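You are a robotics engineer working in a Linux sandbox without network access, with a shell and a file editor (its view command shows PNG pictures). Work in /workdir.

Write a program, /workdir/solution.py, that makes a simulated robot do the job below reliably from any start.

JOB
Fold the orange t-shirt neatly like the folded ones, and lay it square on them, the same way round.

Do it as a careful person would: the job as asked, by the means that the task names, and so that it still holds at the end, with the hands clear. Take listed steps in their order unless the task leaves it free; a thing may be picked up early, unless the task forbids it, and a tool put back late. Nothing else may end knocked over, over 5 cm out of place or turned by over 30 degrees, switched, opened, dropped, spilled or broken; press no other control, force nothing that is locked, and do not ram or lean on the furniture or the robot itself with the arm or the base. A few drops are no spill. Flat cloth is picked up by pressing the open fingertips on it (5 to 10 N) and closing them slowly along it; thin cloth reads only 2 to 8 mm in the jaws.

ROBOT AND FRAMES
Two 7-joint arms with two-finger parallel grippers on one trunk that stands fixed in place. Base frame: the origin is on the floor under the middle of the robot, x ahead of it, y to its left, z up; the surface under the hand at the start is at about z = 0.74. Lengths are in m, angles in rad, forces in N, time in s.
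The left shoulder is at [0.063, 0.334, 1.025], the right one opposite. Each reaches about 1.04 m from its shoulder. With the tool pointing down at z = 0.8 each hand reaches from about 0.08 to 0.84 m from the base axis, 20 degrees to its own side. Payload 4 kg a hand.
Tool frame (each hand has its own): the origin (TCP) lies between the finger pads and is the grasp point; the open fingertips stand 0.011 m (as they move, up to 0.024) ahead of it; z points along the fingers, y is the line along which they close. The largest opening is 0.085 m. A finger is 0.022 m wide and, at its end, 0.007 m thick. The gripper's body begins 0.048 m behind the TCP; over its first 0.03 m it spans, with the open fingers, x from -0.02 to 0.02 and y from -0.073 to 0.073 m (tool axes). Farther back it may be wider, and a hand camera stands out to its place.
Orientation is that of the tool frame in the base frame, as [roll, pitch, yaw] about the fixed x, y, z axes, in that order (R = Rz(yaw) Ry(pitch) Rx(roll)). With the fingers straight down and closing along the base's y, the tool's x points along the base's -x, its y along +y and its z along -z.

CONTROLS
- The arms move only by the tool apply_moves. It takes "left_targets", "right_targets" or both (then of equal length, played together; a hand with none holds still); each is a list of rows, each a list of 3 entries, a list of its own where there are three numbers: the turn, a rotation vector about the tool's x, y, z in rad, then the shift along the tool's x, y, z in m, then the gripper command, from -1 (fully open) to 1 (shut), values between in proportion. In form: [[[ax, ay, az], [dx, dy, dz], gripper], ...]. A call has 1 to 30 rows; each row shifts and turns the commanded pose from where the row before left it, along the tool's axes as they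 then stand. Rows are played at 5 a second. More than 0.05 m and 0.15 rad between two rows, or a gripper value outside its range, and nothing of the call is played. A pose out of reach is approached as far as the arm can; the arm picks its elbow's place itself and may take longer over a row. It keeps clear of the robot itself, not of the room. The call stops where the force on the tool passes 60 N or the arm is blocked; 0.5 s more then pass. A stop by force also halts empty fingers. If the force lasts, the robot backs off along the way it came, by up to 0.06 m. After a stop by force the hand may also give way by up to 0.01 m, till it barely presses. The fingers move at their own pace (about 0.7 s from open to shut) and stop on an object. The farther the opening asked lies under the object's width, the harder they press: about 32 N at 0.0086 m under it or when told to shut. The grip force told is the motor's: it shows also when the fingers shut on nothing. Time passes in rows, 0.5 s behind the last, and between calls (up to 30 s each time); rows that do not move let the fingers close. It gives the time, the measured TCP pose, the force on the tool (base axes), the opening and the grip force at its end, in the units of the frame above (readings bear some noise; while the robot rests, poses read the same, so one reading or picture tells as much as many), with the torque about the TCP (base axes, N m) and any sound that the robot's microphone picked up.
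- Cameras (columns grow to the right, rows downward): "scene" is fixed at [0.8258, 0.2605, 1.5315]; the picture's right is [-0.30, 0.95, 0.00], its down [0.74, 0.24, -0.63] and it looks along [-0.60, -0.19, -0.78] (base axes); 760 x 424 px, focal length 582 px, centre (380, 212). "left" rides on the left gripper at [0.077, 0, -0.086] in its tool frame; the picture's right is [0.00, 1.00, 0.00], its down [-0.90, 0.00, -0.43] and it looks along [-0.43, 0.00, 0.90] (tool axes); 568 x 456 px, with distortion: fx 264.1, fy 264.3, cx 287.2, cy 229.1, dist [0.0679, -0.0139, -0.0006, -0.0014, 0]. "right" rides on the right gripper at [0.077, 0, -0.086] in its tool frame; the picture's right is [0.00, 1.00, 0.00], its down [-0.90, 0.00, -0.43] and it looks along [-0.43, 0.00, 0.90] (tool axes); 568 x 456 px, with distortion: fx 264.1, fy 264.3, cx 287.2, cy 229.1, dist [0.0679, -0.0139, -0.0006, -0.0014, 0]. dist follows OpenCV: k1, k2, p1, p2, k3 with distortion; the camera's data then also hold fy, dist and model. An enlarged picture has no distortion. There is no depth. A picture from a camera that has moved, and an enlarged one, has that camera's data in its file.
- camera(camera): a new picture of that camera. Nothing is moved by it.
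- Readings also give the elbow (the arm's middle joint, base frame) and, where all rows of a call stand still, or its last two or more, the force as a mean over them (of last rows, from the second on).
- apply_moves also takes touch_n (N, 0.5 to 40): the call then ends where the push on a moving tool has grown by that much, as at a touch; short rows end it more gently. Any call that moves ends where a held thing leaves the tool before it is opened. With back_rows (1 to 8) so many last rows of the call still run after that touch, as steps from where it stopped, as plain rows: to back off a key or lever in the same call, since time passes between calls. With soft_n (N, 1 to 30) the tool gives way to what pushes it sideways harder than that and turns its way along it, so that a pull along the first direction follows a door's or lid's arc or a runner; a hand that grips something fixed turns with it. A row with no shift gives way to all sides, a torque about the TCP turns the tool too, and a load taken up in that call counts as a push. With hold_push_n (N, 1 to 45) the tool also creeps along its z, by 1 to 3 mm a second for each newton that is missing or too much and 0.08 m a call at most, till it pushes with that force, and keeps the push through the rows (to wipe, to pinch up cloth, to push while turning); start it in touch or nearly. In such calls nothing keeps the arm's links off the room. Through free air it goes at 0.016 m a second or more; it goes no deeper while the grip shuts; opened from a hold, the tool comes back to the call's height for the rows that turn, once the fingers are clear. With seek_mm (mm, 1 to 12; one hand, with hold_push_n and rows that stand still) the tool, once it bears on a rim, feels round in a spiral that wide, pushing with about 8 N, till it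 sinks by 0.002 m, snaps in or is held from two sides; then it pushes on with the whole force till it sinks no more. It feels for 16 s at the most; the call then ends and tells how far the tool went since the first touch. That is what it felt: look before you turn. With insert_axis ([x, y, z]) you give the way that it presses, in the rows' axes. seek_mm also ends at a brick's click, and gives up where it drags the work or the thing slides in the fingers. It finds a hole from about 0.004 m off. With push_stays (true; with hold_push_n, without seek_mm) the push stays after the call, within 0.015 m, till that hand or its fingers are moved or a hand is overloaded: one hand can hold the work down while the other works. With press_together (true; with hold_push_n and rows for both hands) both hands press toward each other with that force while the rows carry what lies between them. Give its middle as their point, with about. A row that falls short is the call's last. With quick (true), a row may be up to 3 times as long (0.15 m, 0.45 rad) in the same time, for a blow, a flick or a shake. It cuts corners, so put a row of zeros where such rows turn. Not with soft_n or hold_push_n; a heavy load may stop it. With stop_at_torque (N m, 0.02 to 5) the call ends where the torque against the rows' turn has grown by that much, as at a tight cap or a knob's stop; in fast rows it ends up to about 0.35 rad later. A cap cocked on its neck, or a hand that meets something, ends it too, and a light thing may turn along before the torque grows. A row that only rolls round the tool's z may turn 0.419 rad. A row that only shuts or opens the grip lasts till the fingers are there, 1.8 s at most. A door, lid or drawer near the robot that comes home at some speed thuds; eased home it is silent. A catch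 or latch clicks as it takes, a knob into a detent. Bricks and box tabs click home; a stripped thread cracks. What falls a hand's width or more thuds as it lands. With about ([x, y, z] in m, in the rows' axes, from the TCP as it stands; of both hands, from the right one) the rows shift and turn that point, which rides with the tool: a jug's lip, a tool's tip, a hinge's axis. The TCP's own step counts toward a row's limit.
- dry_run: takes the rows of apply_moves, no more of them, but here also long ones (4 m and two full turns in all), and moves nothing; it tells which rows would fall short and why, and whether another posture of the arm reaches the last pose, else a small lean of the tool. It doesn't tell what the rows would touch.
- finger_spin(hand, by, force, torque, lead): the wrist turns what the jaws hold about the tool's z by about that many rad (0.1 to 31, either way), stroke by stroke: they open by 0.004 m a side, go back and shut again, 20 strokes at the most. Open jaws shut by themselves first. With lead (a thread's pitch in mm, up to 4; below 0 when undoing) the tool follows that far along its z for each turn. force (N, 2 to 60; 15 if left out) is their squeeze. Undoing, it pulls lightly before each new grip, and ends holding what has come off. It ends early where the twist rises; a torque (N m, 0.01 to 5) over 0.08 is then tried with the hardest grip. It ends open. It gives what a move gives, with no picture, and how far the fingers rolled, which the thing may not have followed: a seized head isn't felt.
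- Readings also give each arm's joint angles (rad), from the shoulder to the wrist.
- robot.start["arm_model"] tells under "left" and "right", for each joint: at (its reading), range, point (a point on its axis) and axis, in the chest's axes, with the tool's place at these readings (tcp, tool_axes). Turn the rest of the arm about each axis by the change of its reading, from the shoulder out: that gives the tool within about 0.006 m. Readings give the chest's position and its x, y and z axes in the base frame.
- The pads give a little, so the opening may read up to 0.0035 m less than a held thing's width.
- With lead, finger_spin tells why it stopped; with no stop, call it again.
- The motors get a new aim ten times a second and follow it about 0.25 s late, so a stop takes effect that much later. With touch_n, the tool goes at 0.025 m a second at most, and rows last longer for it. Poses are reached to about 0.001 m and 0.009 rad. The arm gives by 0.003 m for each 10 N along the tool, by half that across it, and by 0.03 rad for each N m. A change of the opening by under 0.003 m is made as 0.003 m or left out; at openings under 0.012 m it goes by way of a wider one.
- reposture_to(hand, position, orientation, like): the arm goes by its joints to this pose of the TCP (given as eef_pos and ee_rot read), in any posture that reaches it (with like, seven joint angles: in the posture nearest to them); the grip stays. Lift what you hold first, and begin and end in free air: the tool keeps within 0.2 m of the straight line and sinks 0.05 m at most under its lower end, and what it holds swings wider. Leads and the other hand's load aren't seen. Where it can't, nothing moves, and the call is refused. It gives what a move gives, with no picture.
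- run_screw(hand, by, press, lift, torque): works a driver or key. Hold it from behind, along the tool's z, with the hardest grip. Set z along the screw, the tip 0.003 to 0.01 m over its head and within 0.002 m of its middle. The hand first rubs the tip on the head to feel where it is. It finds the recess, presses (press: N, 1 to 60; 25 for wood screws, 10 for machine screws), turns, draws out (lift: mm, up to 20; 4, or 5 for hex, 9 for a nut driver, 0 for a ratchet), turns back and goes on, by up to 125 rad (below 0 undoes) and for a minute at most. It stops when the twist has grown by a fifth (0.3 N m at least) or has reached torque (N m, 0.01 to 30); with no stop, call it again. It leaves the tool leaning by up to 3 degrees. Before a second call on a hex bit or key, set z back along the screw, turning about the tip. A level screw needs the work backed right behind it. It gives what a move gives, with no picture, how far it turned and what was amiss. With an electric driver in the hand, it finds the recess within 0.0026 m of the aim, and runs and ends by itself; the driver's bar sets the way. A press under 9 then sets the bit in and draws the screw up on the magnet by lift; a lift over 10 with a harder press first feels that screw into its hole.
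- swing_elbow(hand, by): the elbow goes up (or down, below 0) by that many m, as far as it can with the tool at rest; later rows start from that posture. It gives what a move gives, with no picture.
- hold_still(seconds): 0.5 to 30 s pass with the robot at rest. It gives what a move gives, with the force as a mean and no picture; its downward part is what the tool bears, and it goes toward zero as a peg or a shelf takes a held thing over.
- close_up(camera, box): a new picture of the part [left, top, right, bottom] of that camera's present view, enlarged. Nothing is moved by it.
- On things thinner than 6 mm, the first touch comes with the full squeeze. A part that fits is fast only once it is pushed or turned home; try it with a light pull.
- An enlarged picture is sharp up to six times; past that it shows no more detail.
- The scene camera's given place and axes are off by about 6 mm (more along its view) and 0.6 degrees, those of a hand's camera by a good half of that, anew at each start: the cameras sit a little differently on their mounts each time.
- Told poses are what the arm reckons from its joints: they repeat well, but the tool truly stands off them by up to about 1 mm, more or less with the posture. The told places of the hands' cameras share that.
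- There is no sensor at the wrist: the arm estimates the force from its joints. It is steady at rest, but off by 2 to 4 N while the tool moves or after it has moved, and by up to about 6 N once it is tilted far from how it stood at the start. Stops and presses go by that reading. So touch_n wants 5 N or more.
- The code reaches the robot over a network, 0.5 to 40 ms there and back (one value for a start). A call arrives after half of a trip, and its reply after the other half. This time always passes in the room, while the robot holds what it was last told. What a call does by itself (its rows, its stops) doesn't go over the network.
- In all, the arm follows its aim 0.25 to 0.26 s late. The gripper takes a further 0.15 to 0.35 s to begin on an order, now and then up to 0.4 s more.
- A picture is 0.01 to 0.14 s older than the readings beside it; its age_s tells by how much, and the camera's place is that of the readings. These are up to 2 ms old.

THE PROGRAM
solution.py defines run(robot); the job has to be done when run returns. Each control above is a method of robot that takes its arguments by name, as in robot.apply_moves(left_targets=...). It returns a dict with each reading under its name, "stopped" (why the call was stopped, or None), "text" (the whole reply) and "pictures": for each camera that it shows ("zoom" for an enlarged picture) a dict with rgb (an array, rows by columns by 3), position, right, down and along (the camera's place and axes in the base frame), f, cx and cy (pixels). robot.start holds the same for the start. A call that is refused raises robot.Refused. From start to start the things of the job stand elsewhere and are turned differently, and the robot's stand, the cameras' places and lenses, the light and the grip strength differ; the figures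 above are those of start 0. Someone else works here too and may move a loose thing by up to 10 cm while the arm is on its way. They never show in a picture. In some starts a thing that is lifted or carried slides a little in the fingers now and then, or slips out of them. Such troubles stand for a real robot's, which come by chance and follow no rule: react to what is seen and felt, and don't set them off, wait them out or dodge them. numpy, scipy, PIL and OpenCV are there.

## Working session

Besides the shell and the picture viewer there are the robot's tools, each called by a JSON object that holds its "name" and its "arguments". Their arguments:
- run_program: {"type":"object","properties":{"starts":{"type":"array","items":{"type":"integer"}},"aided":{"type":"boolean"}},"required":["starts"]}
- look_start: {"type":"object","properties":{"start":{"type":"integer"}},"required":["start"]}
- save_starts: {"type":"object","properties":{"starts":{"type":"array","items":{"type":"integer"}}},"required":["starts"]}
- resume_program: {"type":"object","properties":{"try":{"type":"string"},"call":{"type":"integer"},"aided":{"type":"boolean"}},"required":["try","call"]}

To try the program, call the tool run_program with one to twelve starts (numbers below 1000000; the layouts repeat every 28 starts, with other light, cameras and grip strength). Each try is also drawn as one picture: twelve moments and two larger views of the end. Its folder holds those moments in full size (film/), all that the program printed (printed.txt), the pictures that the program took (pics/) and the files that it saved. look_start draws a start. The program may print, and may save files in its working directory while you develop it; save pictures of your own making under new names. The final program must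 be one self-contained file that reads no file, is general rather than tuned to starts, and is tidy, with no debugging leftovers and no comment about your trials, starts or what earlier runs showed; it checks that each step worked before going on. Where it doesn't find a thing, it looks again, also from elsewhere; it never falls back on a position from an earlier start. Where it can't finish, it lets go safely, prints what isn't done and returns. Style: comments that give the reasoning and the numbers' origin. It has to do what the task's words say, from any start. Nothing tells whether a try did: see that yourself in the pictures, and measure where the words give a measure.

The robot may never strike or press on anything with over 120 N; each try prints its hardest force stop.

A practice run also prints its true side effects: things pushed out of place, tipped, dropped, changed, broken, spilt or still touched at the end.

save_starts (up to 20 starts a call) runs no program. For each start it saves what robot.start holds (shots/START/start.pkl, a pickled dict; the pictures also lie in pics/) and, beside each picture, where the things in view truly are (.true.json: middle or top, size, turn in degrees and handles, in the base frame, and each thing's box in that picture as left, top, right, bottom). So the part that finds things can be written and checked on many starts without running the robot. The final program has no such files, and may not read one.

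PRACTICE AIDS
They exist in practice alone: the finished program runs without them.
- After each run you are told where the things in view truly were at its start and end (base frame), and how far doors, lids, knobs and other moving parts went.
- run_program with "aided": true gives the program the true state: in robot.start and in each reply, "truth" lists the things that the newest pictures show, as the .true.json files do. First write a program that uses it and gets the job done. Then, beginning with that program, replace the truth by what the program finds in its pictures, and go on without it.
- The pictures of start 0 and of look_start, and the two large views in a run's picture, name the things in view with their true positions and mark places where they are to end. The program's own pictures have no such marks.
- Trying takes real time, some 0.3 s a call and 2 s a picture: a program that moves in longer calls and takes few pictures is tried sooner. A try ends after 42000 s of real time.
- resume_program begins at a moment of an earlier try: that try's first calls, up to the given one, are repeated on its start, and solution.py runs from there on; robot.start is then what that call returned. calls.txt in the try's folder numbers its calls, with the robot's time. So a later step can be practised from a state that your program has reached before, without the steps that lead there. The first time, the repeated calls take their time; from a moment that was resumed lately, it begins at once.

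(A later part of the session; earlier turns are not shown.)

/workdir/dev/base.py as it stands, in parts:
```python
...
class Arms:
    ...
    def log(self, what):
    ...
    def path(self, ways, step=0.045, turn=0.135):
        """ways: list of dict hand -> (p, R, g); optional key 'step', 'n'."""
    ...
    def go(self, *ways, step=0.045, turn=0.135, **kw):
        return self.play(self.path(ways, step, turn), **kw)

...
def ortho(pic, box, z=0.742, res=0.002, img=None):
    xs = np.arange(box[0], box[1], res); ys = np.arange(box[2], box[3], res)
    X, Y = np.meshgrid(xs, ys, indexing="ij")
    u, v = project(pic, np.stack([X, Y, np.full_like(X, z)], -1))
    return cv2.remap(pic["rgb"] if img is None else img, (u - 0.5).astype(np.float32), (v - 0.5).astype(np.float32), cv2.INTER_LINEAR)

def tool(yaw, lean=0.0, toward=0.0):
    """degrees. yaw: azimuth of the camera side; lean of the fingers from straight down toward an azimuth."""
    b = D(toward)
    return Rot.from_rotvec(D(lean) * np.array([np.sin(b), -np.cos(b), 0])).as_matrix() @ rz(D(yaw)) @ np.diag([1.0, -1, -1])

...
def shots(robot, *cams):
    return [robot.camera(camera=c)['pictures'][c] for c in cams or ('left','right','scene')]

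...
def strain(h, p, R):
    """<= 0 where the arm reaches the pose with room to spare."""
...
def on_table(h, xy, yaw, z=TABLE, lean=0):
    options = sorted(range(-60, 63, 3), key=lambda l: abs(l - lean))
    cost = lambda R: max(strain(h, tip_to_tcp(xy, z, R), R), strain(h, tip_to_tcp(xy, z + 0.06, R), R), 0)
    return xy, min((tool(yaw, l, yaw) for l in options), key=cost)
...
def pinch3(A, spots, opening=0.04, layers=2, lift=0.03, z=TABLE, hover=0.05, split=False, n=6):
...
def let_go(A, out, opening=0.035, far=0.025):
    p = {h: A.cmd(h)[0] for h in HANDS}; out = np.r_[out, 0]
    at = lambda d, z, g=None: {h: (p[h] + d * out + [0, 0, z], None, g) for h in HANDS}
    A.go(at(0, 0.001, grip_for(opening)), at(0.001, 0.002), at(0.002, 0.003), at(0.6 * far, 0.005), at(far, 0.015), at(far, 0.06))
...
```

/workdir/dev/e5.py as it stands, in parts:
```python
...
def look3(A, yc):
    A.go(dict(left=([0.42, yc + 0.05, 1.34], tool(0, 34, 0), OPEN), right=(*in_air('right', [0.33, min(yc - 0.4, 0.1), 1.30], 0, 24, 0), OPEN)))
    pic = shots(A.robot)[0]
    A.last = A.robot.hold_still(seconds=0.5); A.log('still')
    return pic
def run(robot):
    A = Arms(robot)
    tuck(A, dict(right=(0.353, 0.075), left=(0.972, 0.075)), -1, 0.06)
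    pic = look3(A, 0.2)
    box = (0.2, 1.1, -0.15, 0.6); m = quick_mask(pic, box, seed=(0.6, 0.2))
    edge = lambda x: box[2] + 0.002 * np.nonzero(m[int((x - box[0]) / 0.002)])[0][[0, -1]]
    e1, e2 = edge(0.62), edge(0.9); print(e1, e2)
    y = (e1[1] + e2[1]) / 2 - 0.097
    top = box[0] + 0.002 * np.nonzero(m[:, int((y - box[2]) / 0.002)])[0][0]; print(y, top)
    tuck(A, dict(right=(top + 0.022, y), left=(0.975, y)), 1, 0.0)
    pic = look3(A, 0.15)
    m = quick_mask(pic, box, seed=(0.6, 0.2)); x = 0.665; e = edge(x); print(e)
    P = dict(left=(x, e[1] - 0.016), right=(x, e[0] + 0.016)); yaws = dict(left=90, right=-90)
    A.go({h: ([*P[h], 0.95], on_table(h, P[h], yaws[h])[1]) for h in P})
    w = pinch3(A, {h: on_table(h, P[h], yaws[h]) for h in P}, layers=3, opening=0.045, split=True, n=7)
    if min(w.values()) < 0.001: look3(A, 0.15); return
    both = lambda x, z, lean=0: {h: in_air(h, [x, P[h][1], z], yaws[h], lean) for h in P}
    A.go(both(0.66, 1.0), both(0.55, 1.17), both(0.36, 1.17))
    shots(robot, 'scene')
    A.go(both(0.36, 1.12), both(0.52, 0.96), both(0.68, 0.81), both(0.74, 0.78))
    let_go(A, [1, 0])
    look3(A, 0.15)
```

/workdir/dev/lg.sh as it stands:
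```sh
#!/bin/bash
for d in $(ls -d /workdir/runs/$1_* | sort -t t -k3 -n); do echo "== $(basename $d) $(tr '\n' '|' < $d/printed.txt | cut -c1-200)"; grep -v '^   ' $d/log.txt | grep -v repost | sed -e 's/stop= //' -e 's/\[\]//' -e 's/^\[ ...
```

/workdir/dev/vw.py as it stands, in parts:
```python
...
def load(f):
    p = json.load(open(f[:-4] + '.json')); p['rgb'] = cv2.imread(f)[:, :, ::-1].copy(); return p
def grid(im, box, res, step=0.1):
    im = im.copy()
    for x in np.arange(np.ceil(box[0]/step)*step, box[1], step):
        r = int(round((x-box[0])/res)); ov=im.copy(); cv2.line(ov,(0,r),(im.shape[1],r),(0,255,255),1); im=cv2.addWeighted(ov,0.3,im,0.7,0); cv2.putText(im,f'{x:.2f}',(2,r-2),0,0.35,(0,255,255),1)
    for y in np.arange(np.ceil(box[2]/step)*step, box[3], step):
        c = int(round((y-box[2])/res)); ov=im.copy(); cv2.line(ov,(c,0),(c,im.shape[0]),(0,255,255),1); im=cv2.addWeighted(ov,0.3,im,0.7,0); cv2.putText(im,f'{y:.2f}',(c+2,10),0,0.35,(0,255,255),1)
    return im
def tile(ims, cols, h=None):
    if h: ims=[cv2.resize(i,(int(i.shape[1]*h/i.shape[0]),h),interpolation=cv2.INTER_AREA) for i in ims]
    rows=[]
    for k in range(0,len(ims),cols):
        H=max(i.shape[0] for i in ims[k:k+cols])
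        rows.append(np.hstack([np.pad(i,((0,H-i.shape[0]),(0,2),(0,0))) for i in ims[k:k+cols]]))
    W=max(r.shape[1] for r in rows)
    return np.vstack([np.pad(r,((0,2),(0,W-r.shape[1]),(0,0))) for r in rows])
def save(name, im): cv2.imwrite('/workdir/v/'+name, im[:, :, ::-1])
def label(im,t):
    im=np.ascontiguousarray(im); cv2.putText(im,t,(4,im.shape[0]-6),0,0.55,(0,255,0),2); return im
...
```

{"name": "resume_program", "arguments": {"try": "010_start3", "call": 28, "aided": true}}

```text
start 3: the program ran to its end; ended at 159 s after 37 calls; force stops 0; side effects: none; picture: runs/014_start3/film.png
truly, at the start (base frame, m): orange t-shirt middle [0.537, 0.101, 0.764], its own corners (two of the hem, then the upper outer ends) [[0.396, 0.212, 0.742], [0.325, 0.129, 0.755], [0.567, -0.093, 0.741], [0.478, 0.197, 0.775]], the middle of its top edge [0.69, 0.081, 0.742], 27% lying open; folded orange t-shirt middle [0.581, -0.318, 0.769], turned -87.0 degrees; folded orange t-shirt middle [0.586, -0.323, 0.749], turned -89.0 degrees
truly, at the end (base frame, m): orange t-shirt middle [0.582, 0.166, 0.755], its own corners (two of the hem, then the upper outer ends) [[0.444, 0.294, 0.755], [0.477, 0.006, 0.742], [0.481, 0.063, 0.755], [0.501, 0.214, 0.745]], the middle of its top edge [0.419, 0.157, 0.742], 33% lying open
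[0.014 0.386] [0.01  0.392]
0.29200000000000004 0.336
[0.016 0.3  ]
```

```bash
cd /workdir; R=$(ls -t runs | head -1); echo $R; cat runs/$R/printed.txt; grep -v '^   ' runs/$R/log.txt | cut -c1-250; ls runs/$R/pics | grep png
```

```text
014_start3
[0.014 0.386] [0.01  0.392]
0.29200000000000004 0.336
[0.016 0.3  ]
[17:05:00    12s] t=87.0 move stop= l [0.959, 0.078, 0.812] w=0.0402 F=[-2.2, -0.5, 0.0] r [0.354, 0.075, 0.814] w=0.0402 F=[0.8, 0.6, 0.8] []
[17:09:07   259s] t=95.7 move stop= l [0.96, 0.077, 0.794] w=0.002 F=[-2.6, -0.8, 1.2] r [0.354, 0.076, 0.794] w=0.0051 F=[-0.5, -0.7, -0.9] []
[17:09:57   309s] t=97.6 move stop= l [0.964, 0.246, 0.93] w=0.002 F=[-2.5, -1.2, 0.5] r [0.349, 0.246, 0.929] w=0.0051 F=[-0.6, -0.9, 0.3] []
[17:11:02   374s] t=100.3 move stop= l [0.964, 0.017, 0.779] w=0.002 F=[-2.2, -1.7, -0.1] r [0.35, 0.016, 0.779] w=0.0051 F=[-0.9, 0.8, 0.7] []
[17:11:30   402s] t=102.2 move stop= l [0.963, -0.008, 0.838] w=0.0351 F=[-1.1, 0.3, -0.6] r [0.35, -0.009, 0.839] w=0.0351 F=[0.6, 0.1, 0.4] []
[17:11:39   411s] t=106.5 move stop= l [0.42, 0.25, 1.341] w=0.085 F=[-2.6, -2.2, -0.2] r [0.33, -0.2, 1.3] w=0.085 F=[-0.9, 1.2, -0.8] []
[17:11:44   416s] t=107.7 still stop= l [0.42, 0.25, 1.342] w=0.085 F=[-1.8, -1.4, 0.6] r [0.33, -0.201, 1.299] w=0.085 F=[-1.1, 0.2, 2.4] []
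[17:12:00   431s] t=114.6 move stop= l [0.966, 0.291, 0.815] w=0.0398 F=[-2.7, -0.5, 1.0] r [0.358, 0.292, 0.814] w=0.0421 F=[-0.7, 0.9, 1.4] []
[17:13:47   539s] t=119.1 move stop= l [0.967, 0.291, 0.795] w=0.0031 F=[-1.0, -0.8, -0.6] r [0.358, 0.291, 0.794] w=0.0055 F=[-1.9, 0.7, 0.0] []
[17:14:58   610s] t=121.8 move stop= l [0.966, 0.125, 0.928] w=0.0031 F=[-1.6, -0.5, 1.2] r [0.355, 0.122, 0.929] w=0.0039 F=[0.2, 0.8, 0.6] []
[17:16:34   706s] t=124.8 move stop= l [0.971, 0.29, 0.781] w=0.0031 F=[-1.6, -0.5, 0.8] r [0.354, 0.29, 0.78] w=0.0039 F=[-1.1, -0.7, -0.2] []
[17:17:33   765s] t=127.5 move stop= l [0.971, 0.316, 0.84] w=0.0351 F=[-1.9, -0.8, 0.8] r [0.354, 0.315, 0.84] w=0.0347 F=[-0.8, -0.6, -0.3] []
[17:17:44   776s] t=132.5 move stop= l [0.42, 0.199, 1.341] w=0.085 F=[-1.6, -0.9, 1.1] r [0.331, -0.252, 1.3] w=0.0846 F=[-1.2, -0.2, 0.4] []
[17:17:50   781s] t=133.7 still stop= l [0.42, 0.199, 1.341] w=0.085 F=[-1.7, -0.9, 0.8] r [0.331, -0.252, 1.3] w=0.0846 F=[-1.1, -0.1, 0.4] []
[17:17:59   791s] t=137.9 move stop= l [0.665, 0.283, 0.951] w=0.085 F=[-0.2, 0.1, 0.2] r [0.665, 0.03, 0.95] w=0.0846 F=[0.4, 0.1, -0.6] []
[17:18:04   795s] t=140.0 move stop= l [0.664, 0.284, 0.815] w=0.0452 F=[0.1, -0.2, 0.1] r [0.665, 0.032, 0.815] w=0.0449 F=[0.2, -0.4, 0.1] []
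[17:18:19   811s] t=140.9 move stop= l [0.665, 0.285, 0.766] w=0.0456 F=[-1.0, -1.2, 4.0] r [0.666, 0.033, 0.766] w=0.0452 F=[0.6, 0.8, 4.5] []
[17:20:08   920s] t=144.1 move stop= l [0.664, 0.284, 0.795] w=0.0051 F=[-0.5, -0.3, 0.4] r [0.665, 0.033, 0.794] w=0.0039 F=[-0.7, 2.2, 0.1] []
[17:22:02  1034s] t=147.9 move stop= l [0.36, 0.285, 1.171] w=0.0051 F=[-1.0, -0.2, -0.1] r [0.36, 0.03, 1.17] w=0.0039 F=[-0.6, 1.7, -0.7] []
[17:24:00  1152s] t=151.6 move stop= l [0.739, 0.284, 0.78] w=0.0051 F=[-3.0, 0.3, 2.0] r [0.74, 0.031, 0.78] w=0.0039 F=[-1.0, -0.2, 1.2] []
[17:24:57  1209s] t=153.6 move stop= l [0.765, 0.284, 0.841] w=0.0351 F=[-0.3, 0.5, 0.6] r [0.765, 0.03, 0.839] w=0.0351 F=[-1.1, 0.9, -0.4] []
[17:25:09  1220s] t=157.5 move stop= l [0.42, 0.201, 1.342] w=0.085 F=[-0.8, -2.1, 1.1] r [0.331, -0.254, 1.298] w=0.085 F=[-0.3, -0.9, 2.6] []
[17:25:14  1226s] t=158.7 still stop= l [0.42, 0.2, 1.342] w=0.085 F=[-0.8, -1.9, 0.6] r [0.331, -0.253, 1.298] w=0.085 F=[0.4, 0.0, 1.6] []
045_scene.png
046_right.png
051_left.png
052_right.png
053_scene.png
060_scene.png
061_right.png
066_left.png
067_right.png
068_scene.png
077_scene.png
082_left.png
083_right.png
084_scene.png
```

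```bash
cd /workdir; python3 - <<E
import sys; sys.path.insert(0,'/workdir/dev')
from vw import *
d='/workdir/runs/014_start3/pics/'
box=(0.22,1.1,-0.15,0.55)
a=[label(grid(ortho(load(d+f+'.png'),box,res=0.0014,z=0.75),box,0.0014),f) for f in ('051_left','066_left','082_left')]
b=[label(load(d+f+'.png')['rgb'],f) for f in ('045_scene','060_scene','077_scene','084_scene')]
t1=tile(a,3); t2=tile(b,2)
W=max(t1.shape[1],t2.shape[1])
save('p.jpg',np.vstack([np.pad(t,((0,0),(0,W-t.shape[1]),(0,0))) for t in (t1,t2)]))
E
```

```text
(no output)
```

View /workdir/v/p.jpg

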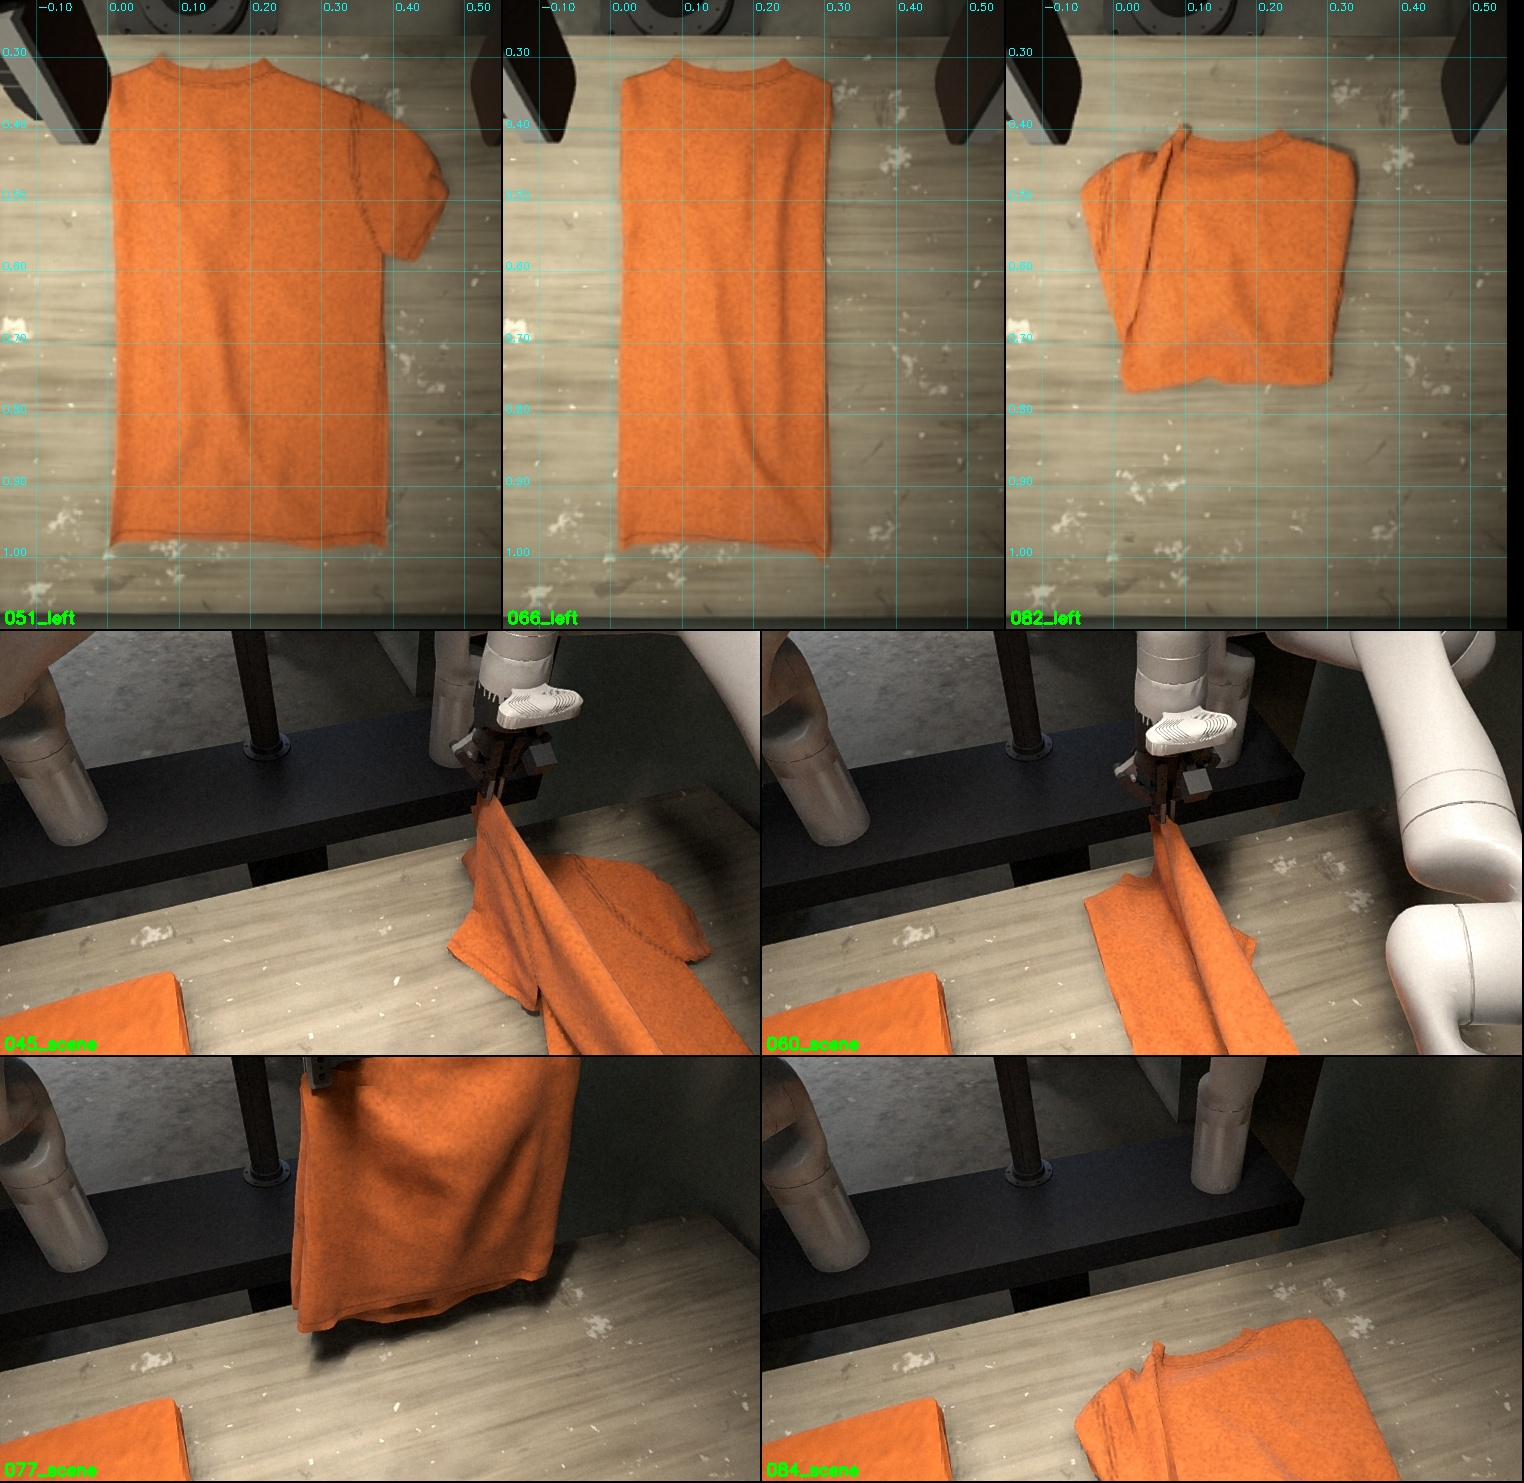

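```bash
cd /workdir; grep -E '^\[|  T' runs/014_start3/log.txt | cut -c1-230 | awk '/^\[/{l=substr($0,1,120)} /  T/{if($0!=p){print l; print $0}; p=$0}'; ls runs/014_start3/film; python3 - <<E
import sys; sys.path.insert(0,'/workdir/dev')
from vw import *
fs=sorted(glob.glob('/workdir/runs/014_start3/film/*.png'))
print([ (os.path.basename(f),cv2.imread(f).shape) for f in fs])
E
```

```text
[17:05:00    12s] t=87.0 move stop= l [0.959, 0.078, 0.812] w=0.0402 F=[-2.2, -0.5, 0.0] r [0.354, 0.075, 0.814] w=0.040
       T {'own_corners': [[0.984, 0.434, 0.745], [0.978, -0.004, 0.744], [0.451, 0.009, 0.741], [0.472, 0.475, 0.741]], 'lies_open': 0.93, 'neck': [0.316, 0.213, 0.742]}
[17:09:07   259s] t=95.7 move stop= l [0.96, 0.077, 0.794] w=0.002 F=[-2.6, -0.8, 1.2] r [0.354, 0.076, 0.794] w=0.0051 
       T {'own_corners': [[0.989, 0.433, 0.745], [0.979, -0.004, 0.743], [0.451, 0.01, 0.741], [0.476, 0.475, 0.741]], 'lies_open': 0.9, 'neck': [0.322, 0.199, 0.742]}
[17:09:57   309s] t=97.6 move stop= l [0.964, 0.246, 0.93] w=0.002 F=[-2.5, -1.2, 0.5] r [0.349, 0.246, 0.929] w=0.0051 
       T {'own_corners': [[0.988, 0.432, 0.745], [0.969, 0.213, 0.817], [0.442, 0.175, 0.741], [0.476, 0.475, 0.741]], 'lies_open': 0.53, 'neck': [0.324, 0.253, 0.777]}
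[17:11:02   374s] t=100.3 move stop= l [0.964, 0.017, 0.779] w=0.002 F=[-2.2, -1.7, -0.1] r [0.35, 0.016, 0.779] w=0.005
       T {'own_corners': [[0.984, 0.378, 0.747], [0.971, 0.1, 0.742], [0.443, 0.142, 0.741], [0.48, 0.46, 0.741]], 'lies_open': 0.75, 'neck': [0.32, 0.142, 0.742]}
[17:11:30   402s] t=102.2 move stop= l [0.963, -0.008, 0.838] w=0.0351 F=[-1.1, 0.3, -0.6] r [0.35, -0.009, 0.839] w=0.0
       T {'own_corners': [[0.984, 0.378, 0.746], [0.97, 0.102, 0.743], [0.443, 0.142, 0.741], [0.48, 0.46, 0.741]], 'lies_open': 0.75, 'neck': [0.32, 0.143, 0.742]}
[17:13:47   539s] t=119.1 move stop= l [0.967, 0.291, 0.795] w=0.0031 F=[-1.0, -0.8, -0.6] r [0.358, 0.291, 0.794] w=0.0
       T {'own_corners': [[0.991, 0.351, 0.745], [0.967, 0.107, 0.743], [0.442, 0.143, 0.741], [0.472, 0.454, 0.741]], 'lies_open': 0.73, 'neck': [0.32, 0.162, 0.746]}
[17:14:58   610s] t=121.8 move stop= l [0.966, 0.125, 0.928] w=0.0031 F=[-1.6, -0.5, 1.2] r [0.355, 0.122, 0.929] w=0.00
       T {'own_corners': [[0.992, 0.15, 0.85], [0.969, 0.105, 0.743], [0.442, 0.143, 0.741], [0.446, 0.207, 0.745]], 'lies_open': 0.31, 'neck': [0.319, 0.122, 0.783]}
[17:16:34   706s] t=124.8 move stop= l [0.971, 0.29, 0.781] w=0.0031 F=[-1.6, -0.5, 0.8] r [0.354, 0.29, 0.78] w=0.0039 
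       T {'own_corners': [[0.992, 0.244, 0.742], [0.969, 0.106, 0.743], [0.444, 0.144, 0.741], [0.443, 0.214, 0.741]], 'lies_open': 0.54, 'neck': [0.321, 0.166, 0.742]}
[17:17:33   765s] t=127.5 move stop= l [0.971, 0.316, 0.84] w=0.0351 F=[-1.9, -0.8, 0.8] r [0.354, 0.315, 0.84] w=0.0347
       T {'own_corners': [[0.989, 0.243, 0.742], [0.969, 0.106, 0.743], [0.444, 0.144, 0.741], [0.443, 0.215, 0.741]], 'lies_open': 0.55, 'neck': [0.321, 0.166, 0.742]}
[17:18:19   811s] t=140.9 move stop= l [0.665, 0.285, 0.766] w=0.0456 F=[-1.0, -1.2, 4.0] r [0.666, 0.033, 0.766] w=0.04
       T {'own_corners': [[0.989, 0.243, 0.742], [0.969, 0.106, 0.743], [0.444, 0.144, 0.741], [0.444, 0.215, 0.741]], 'lies_open': 0.55, 'neck': [0.322, 0.167, 0.742]}
[17:20:08   920s] t=144.1 move stop= l [0.664, 0.284, 0.795] w=0.0051 F=[-0.5, -0.3, 0.4] r [0.665, 0.033, 0.794] w=0.00
       T {'own_corners': [[0.976, 0.245, 0.742], [0.956, 0.099, 0.743], [0.457, 0.142, 0.741], [0.458, 0.216, 0.741]], 'lies_open': 0.54, 'neck': [0.338, 0.164, 0.742]}
[17:22:02  1034s] t=147.9 move stop= l [0.36, 0.285, 1.171] w=0.0051 F=[-1.0, -0.2, -0.1] r [0.36, 0.03, 1.17] w=0.0039 
       T {'own_corners': [[0.361, 0.293, 0.827], [0.384, 0.011, 0.838], [0.361, 0.064, 0.869], [0.375, 0.215, 0.886]], 'lies_open': 0.12, 'neck': [0.303, 0.166, 0.819]}
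[17:24:00  1152s] t=151.6 move stop= l [0.739, 0.284, 0.78] w=0.0051 F=[-3.0, 0.3, 2.0] r [0.74, 0.031, 0.78] w=0.0039 F
       T {'own_corners': [[0.444, 0.293, 0.756], [0.477, 0.006, 0.742], [0.481, 0.063, 0.756], [0.501, 0.214, 0.745]], 'lies_open': 0.32, 'neck': [0.421, 0.157, 0.742]}
[17:24:57  1209s] t=153.6 move stop= l [0.765, 0.284, 0.841] w=0.0351 F=[-0.3, 0.5, 0.6] r [0.765, 0.03, 0.839] w=0.0351
       T {'own_corners': [[0.444, 0.294, 0.755], [0.477, 0.006, 0.742], [0.481, 0.063, 0.755], [0.501, 0.214, 0.745]], 'lies_open': 0.33, 'neck': [0.419, 0.157, 0.742]}
00_0s.png
01_26s.png
02_45s.png
03_61s.png
04_71s.png
05_96s.png
06_107s.png
07_122s.png
08_133s.png
09_140s.png
10_158s.png
11_159s.png
[('00_0s.png', (400, 640, 3)), ('01_26s.png', (400, 640, 3)), ('02_45s.png', (400, 640, 3)), ('03_61s.png', (400, 640, 3)), ('04_71s.png', (400, 640, 3)), ('05_96s.png', (400, 640, 3)), ('06_107s.png', (400, 640, 3)), ('07_122s.png', (400, 640, 3)), ('08_133s.png', (400, 640, 3)), ('09_140s.png', (400, 640, 3)), ('10_158s.png', (400, 640, 3)), ('11_159s.png', (400, 640, 3))]
```

View /workdir/runs/014_start3/film.png

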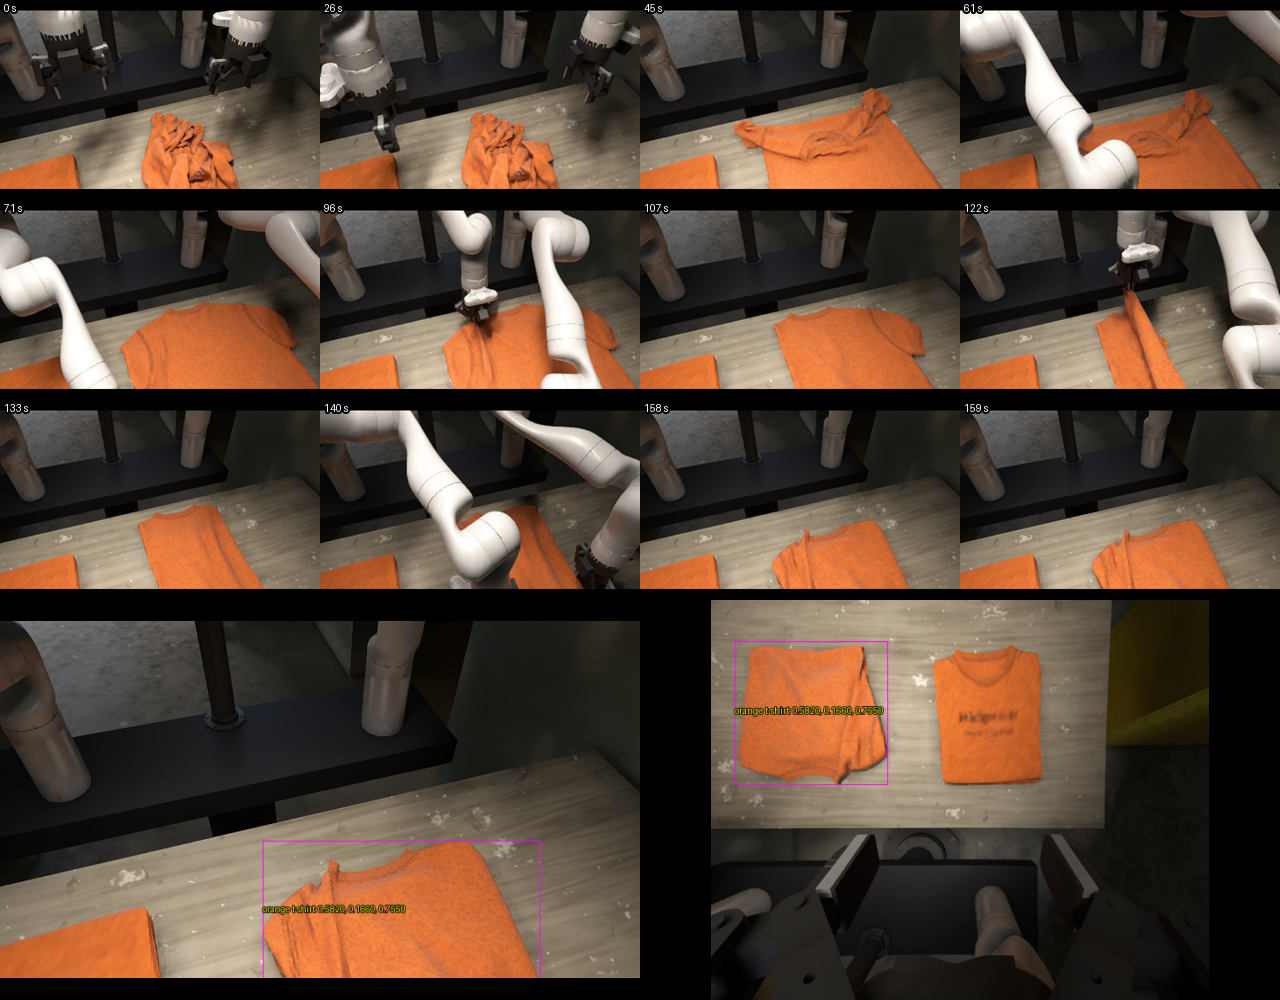

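```bash
cd /workdir; sed -n 44,58p runs/014_start3/calls.txt; python3 - <<'E'
s=open('/workdir/dev/e5.py').read()
i=s.index('def run(robot)')
s=s[:i]+'''def run(robot):
    A = Arms(robot)
    yc = 0.158; x = 0.675
    P = dict(left=(x, 0.284), right=(x, 0.032)); yaws = dict(left=90, right=-90); sg = dict(left=1, right=-1)
    w = pinch3(A, {h: on_table(h, P[h], yaws[h]) for h in P}, layers=2, opening=0.045, n=7)
    def both(x, z, half, inward=15):
        d = {}
        for h in P:
            R = tool(yaws[h], -inward, yaws[h]); p = np.array([x, yc + sg[h] * half, z])
            for l in range(0, 60, 3):
                S = tool(0, l, 0) @ tool(0).T @ R
                if strain(h, p, S) <= 0: break
            d[h] = (p, S)
        return d
    A.go(both(0.66, 0.86, 0.09), both(0.62, 1.0, 0.055), both(0.5, 1.17, 0.05), both(0.36, 1.17, 0.05))
    shots(robot, 'scene')
    A.go(both(0.37, 1.12, 0.05), both(0.44, 1.04, 0.055), both(0.52, 0.96, 0.09))
    shots(robot, 'scene')
    A.go(both(0.68, 0.82, 0.128, 5), both(0.74, 0.785, 0.128, 0))
    let_go(A, [1, 0])
    look3(A, 0.15)
'''
open('/workdir/dev/e6.py','w').write(s)
E
cat dev/base.py dev/e6.py > solution.py; grep -A1 't=137.9' runs/014_start3/log.txt | tail -1 > /tmp/j; mkdir -p runs/_x; cp /tmp/j runs/_x/log.txt; FROM=_x python3 dev/mock.py 3; mv runs/_x /tmp/_x
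```

```text
44 121.8 s camera
45 121.9 s camera
46 124.8 s apply_moves
47 127.5 s apply_moves
48 132.5 s apply_moves
49 132.5 s camera
50 132.6 s camera
51 132.6 s camera
52 133.7 s hold_still
53 137.9 s apply_moves
54 140.0 s apply_moves
55 140.9 s apply_moves
56 144.1 s apply_moves
57 147.9 s apply_moves
58 147.9 s camera
start 3
  time 18 calls 14
```

{"name": "resume_program", "arguments": {"try": "014_start3", "call": 53, "aided": true}}

```text
start 3: the program ran to its end; ended at 159 s after 13 calls; force stops 0; side effects: none; picture: runs/015_start3/film.png
truly, at the start (base frame, m): orange t-shirt middle [0.537, 0.101, 0.764], its own corners (two of the hem, then the upper outer ends) [[0.396, 0.212, 0.742], [0.325, 0.129, 0.755], [0.567, -0.093, 0.741], [0.478, 0.197, 0.775]], the middle of its top edge [0.69, 0.081, 0.742], 27% lying open; folded orange t-shirt middle [0.581, -0.318, 0.769], turned -87.0 degrees; folded orange t-shirt middle [0.586, -0.323, 0.749], turned -89.0 degrees
truly, at the end (base frame, m): orange t-shirt middle [0.599, 0.162, 0.759], its own corners (two of the hem, then the upper outer ends) [[0.497, 0.221, 0.745], [0.562, 0.099, 0.743], [0.514, 0.115, 0.741], [0.537, 0.145, 0.764]], the middle of its top edge [0.414, 0.159, 0.742], 31% lying open
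```

```bash
cd /workdir; cat > dev/show.sh <<'E'
#!/bin/bash
# show.sh [x0 x1 y0 y1 z] : log and pictures of the newest run
cd /workdir; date; R=${RUN:-$(ls -t runs | head -1)}; echo $R; cat runs/$R/printed.txt
grep -E '^\[|  T' runs/$R/log.txt | sed -e 's/^\[[0-9:]* */[/' -e 's/stop= //' -e 's/ \[\]$//' -e "s/{'own_corners'://" | awk '/^\[/{print substr($0,1,200)} /  T/{if($0!=p){print $0}; p=$0}'
python3 - <<P
import sys; sys.path.insert(0,'/workdir/dev')
from vw import *
fs=sorted(glob.glob('/workdir/runs/$R/pics/*.png')); a=[float(x) for x in "${@:-0.25 0.85 -0.12 0.45 0.76}".split()]
box=tuple(a[:4]); res=(box[1]-box[0])/560
t=[label(grid(ortho(load(f),box,res=res,z=a[4]),box,res,0.05),os.path.basename(f)) for f in fs if '${CAM:-left}' in f and '000_' not in f]
s=[label(load(f)['rgb'],os.path.basename(f)) for f in fs if 'scene' in f and '000_' not in f]
ts=[tile(t,3)]+([tile(s,3,280)] if s else [])
W=max(x.shape[1] for x in ts)
save('p.jpg',np.vstack([np.pad(x,((0,0),(0,W-x.shape[1]),(0,0))) for x in ts]))
P
E
chmod +x dev/show.sh; dev/show.sh
```

```text
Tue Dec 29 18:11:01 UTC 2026
015_start3
[5s] t=139.5 move l [0.675, 0.285, 0.814] w=0.0452 F=[0.9, -0.6, 0.9] r [0.674, 0.035, 0.815] w=0.0449 F=[-0.5, -1.1, 0.8]
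       T  [[0.989, 0.243, 0.742], [0.969, 0.106, 0.743], [0.444, 0.144, 0.741], [0.443, 0.215, 0.741]], 'lies_open': 0.55, 'neck': [0.321, 0.166, 0.742]}
[123s] t=143.2 move l [0.675, 0.285, 0.794] w=0.0066 F=[-0.1, -0.9, 2.4] r [0.674, 0.034, 0.795] w=0.0027 F=[-2.5, -0.3, -0.8]
       T  [[0.972, 0.246, 0.742], [0.954, 0.1, 0.743], [0.46, 0.143, 0.741], [0.462, 0.217, 0.741]], 'lies_open': 0.53, 'neck': [0.342, 0.168, 0.742]}
[259s] t=147.2 move l [0.36, 0.207, 1.169] w=0.0066 F=[-0.3, -0.4, -1.2] r [0.359, 0.108, 1.17] w=0.0027 F=[-2.5, -0.4, -0.6]
       T  [[0.408, 0.201, 0.852], [0.422, 0.116, 0.866], [0.372, 0.136, 0.864], [0.362, 0.152, 0.889]], 'lies_open': 0.09, 'neck': [0.289, 0.166, 0.805]}
[336s] t=149.6 move l [0.52, 0.249, 0.959] w=0.0066 F=[-0.7, -0.8, -1.0] r [0.52, 0.068, 0.96] w=0.0027 F=[-0.4, -0.2, -0.8]
       T  [[0.441, 0.198, 0.743], [0.483, 0.113, 0.743], [0.415, 0.133, 0.741], [0.439, 0.158, 0.758]], 'lies_open': 0.18, 'neck': [0.305, 0.166, 0.742]}
[411s] t=151.7 move l [0.74, 0.287, 0.785] w=0.0066 F=[-1.9, -0.2, 1.9] r [0.74, 0.029, 0.785] w=0.0027 F=[-0.6, -0.1, 0.2]
       T  [[0.498, 0.221, 0.746], [0.562, 0.099, 0.743], [0.514, 0.115, 0.741], [0.538, 0.145, 0.765]], 'lies_open': 0.31, 'neck': [0.414, 0.159, 0.742]}
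[464s] t=153.4 move l [0.764, 0.288, 0.844] w=0.0347 F=[-0.5, -0.8, -0.5] r [0.764, 0.028, 0.845] w=0.0347 F=[-1.1, 1.0, 0.0]
       T  [[0.497, 0.221, 0.745], [0.562, 0.099, 0.743], [0.514, 0.115, 0.741], [0.537, 0.145, 0.764]], 'lies_open': 0.31, 'neck': [0.414, 0.159, 0.742]}
[479s] t=158.3 move l [0.42, 0.2, 1.341] w=0.085 F=[-1.6, -1.5, 0.8] r [0.33, -0.25, 1.299] w=0.0846 F=[-2.7, 0.4, 1.5]
[485s] t=159.4 still l [0.42, 0.2, 1.341] w=0.085 F=[-1.5, -1.7, 0.9] r [0.33, -0.25, 1.299] w=0.0846 F=[-2.6, 0.5, 1.5]
```

View /workdir/v/p.jpg

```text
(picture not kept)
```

```bash
cd /workdir; ls runs/005_start0/pics runs/005_start11/pics | grep png | tr '\n' ' '; python3 - <<E
import sys; sys.path.insert(0,'/workdir/dev')
from vw import *
box=(0.0,1.3,-0.95,1.25); ims=[]
for r in ('005_start0','005_start11','005_start15','005_start26'):
    fs=[f for f in sorted(glob.glob(f'/workdir/runs/{r}/pics/*.png')) if '000_' not in f and 'scene' not in f and 'zoom' not in f]
    for f in fs[:2]: ims.append(label(grid(ortho(load(f),box,res=0.003),box,0.003,0.2),f[14:]))
save('p.jpg',tile(ims,2))
E
```

```text
000_left.png 000_right.png 000_scene.png 002_left.png 003_right.png 006_left.png 007_right.png 008_zoom.png 010_left.png 011_zoom.png 000_left.png 000_right.png 000_scene.png 002_left.png 003_right.png 006_left.png 007_right.png 008_zoom.png 010_left.png 011_zoom.png 
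```

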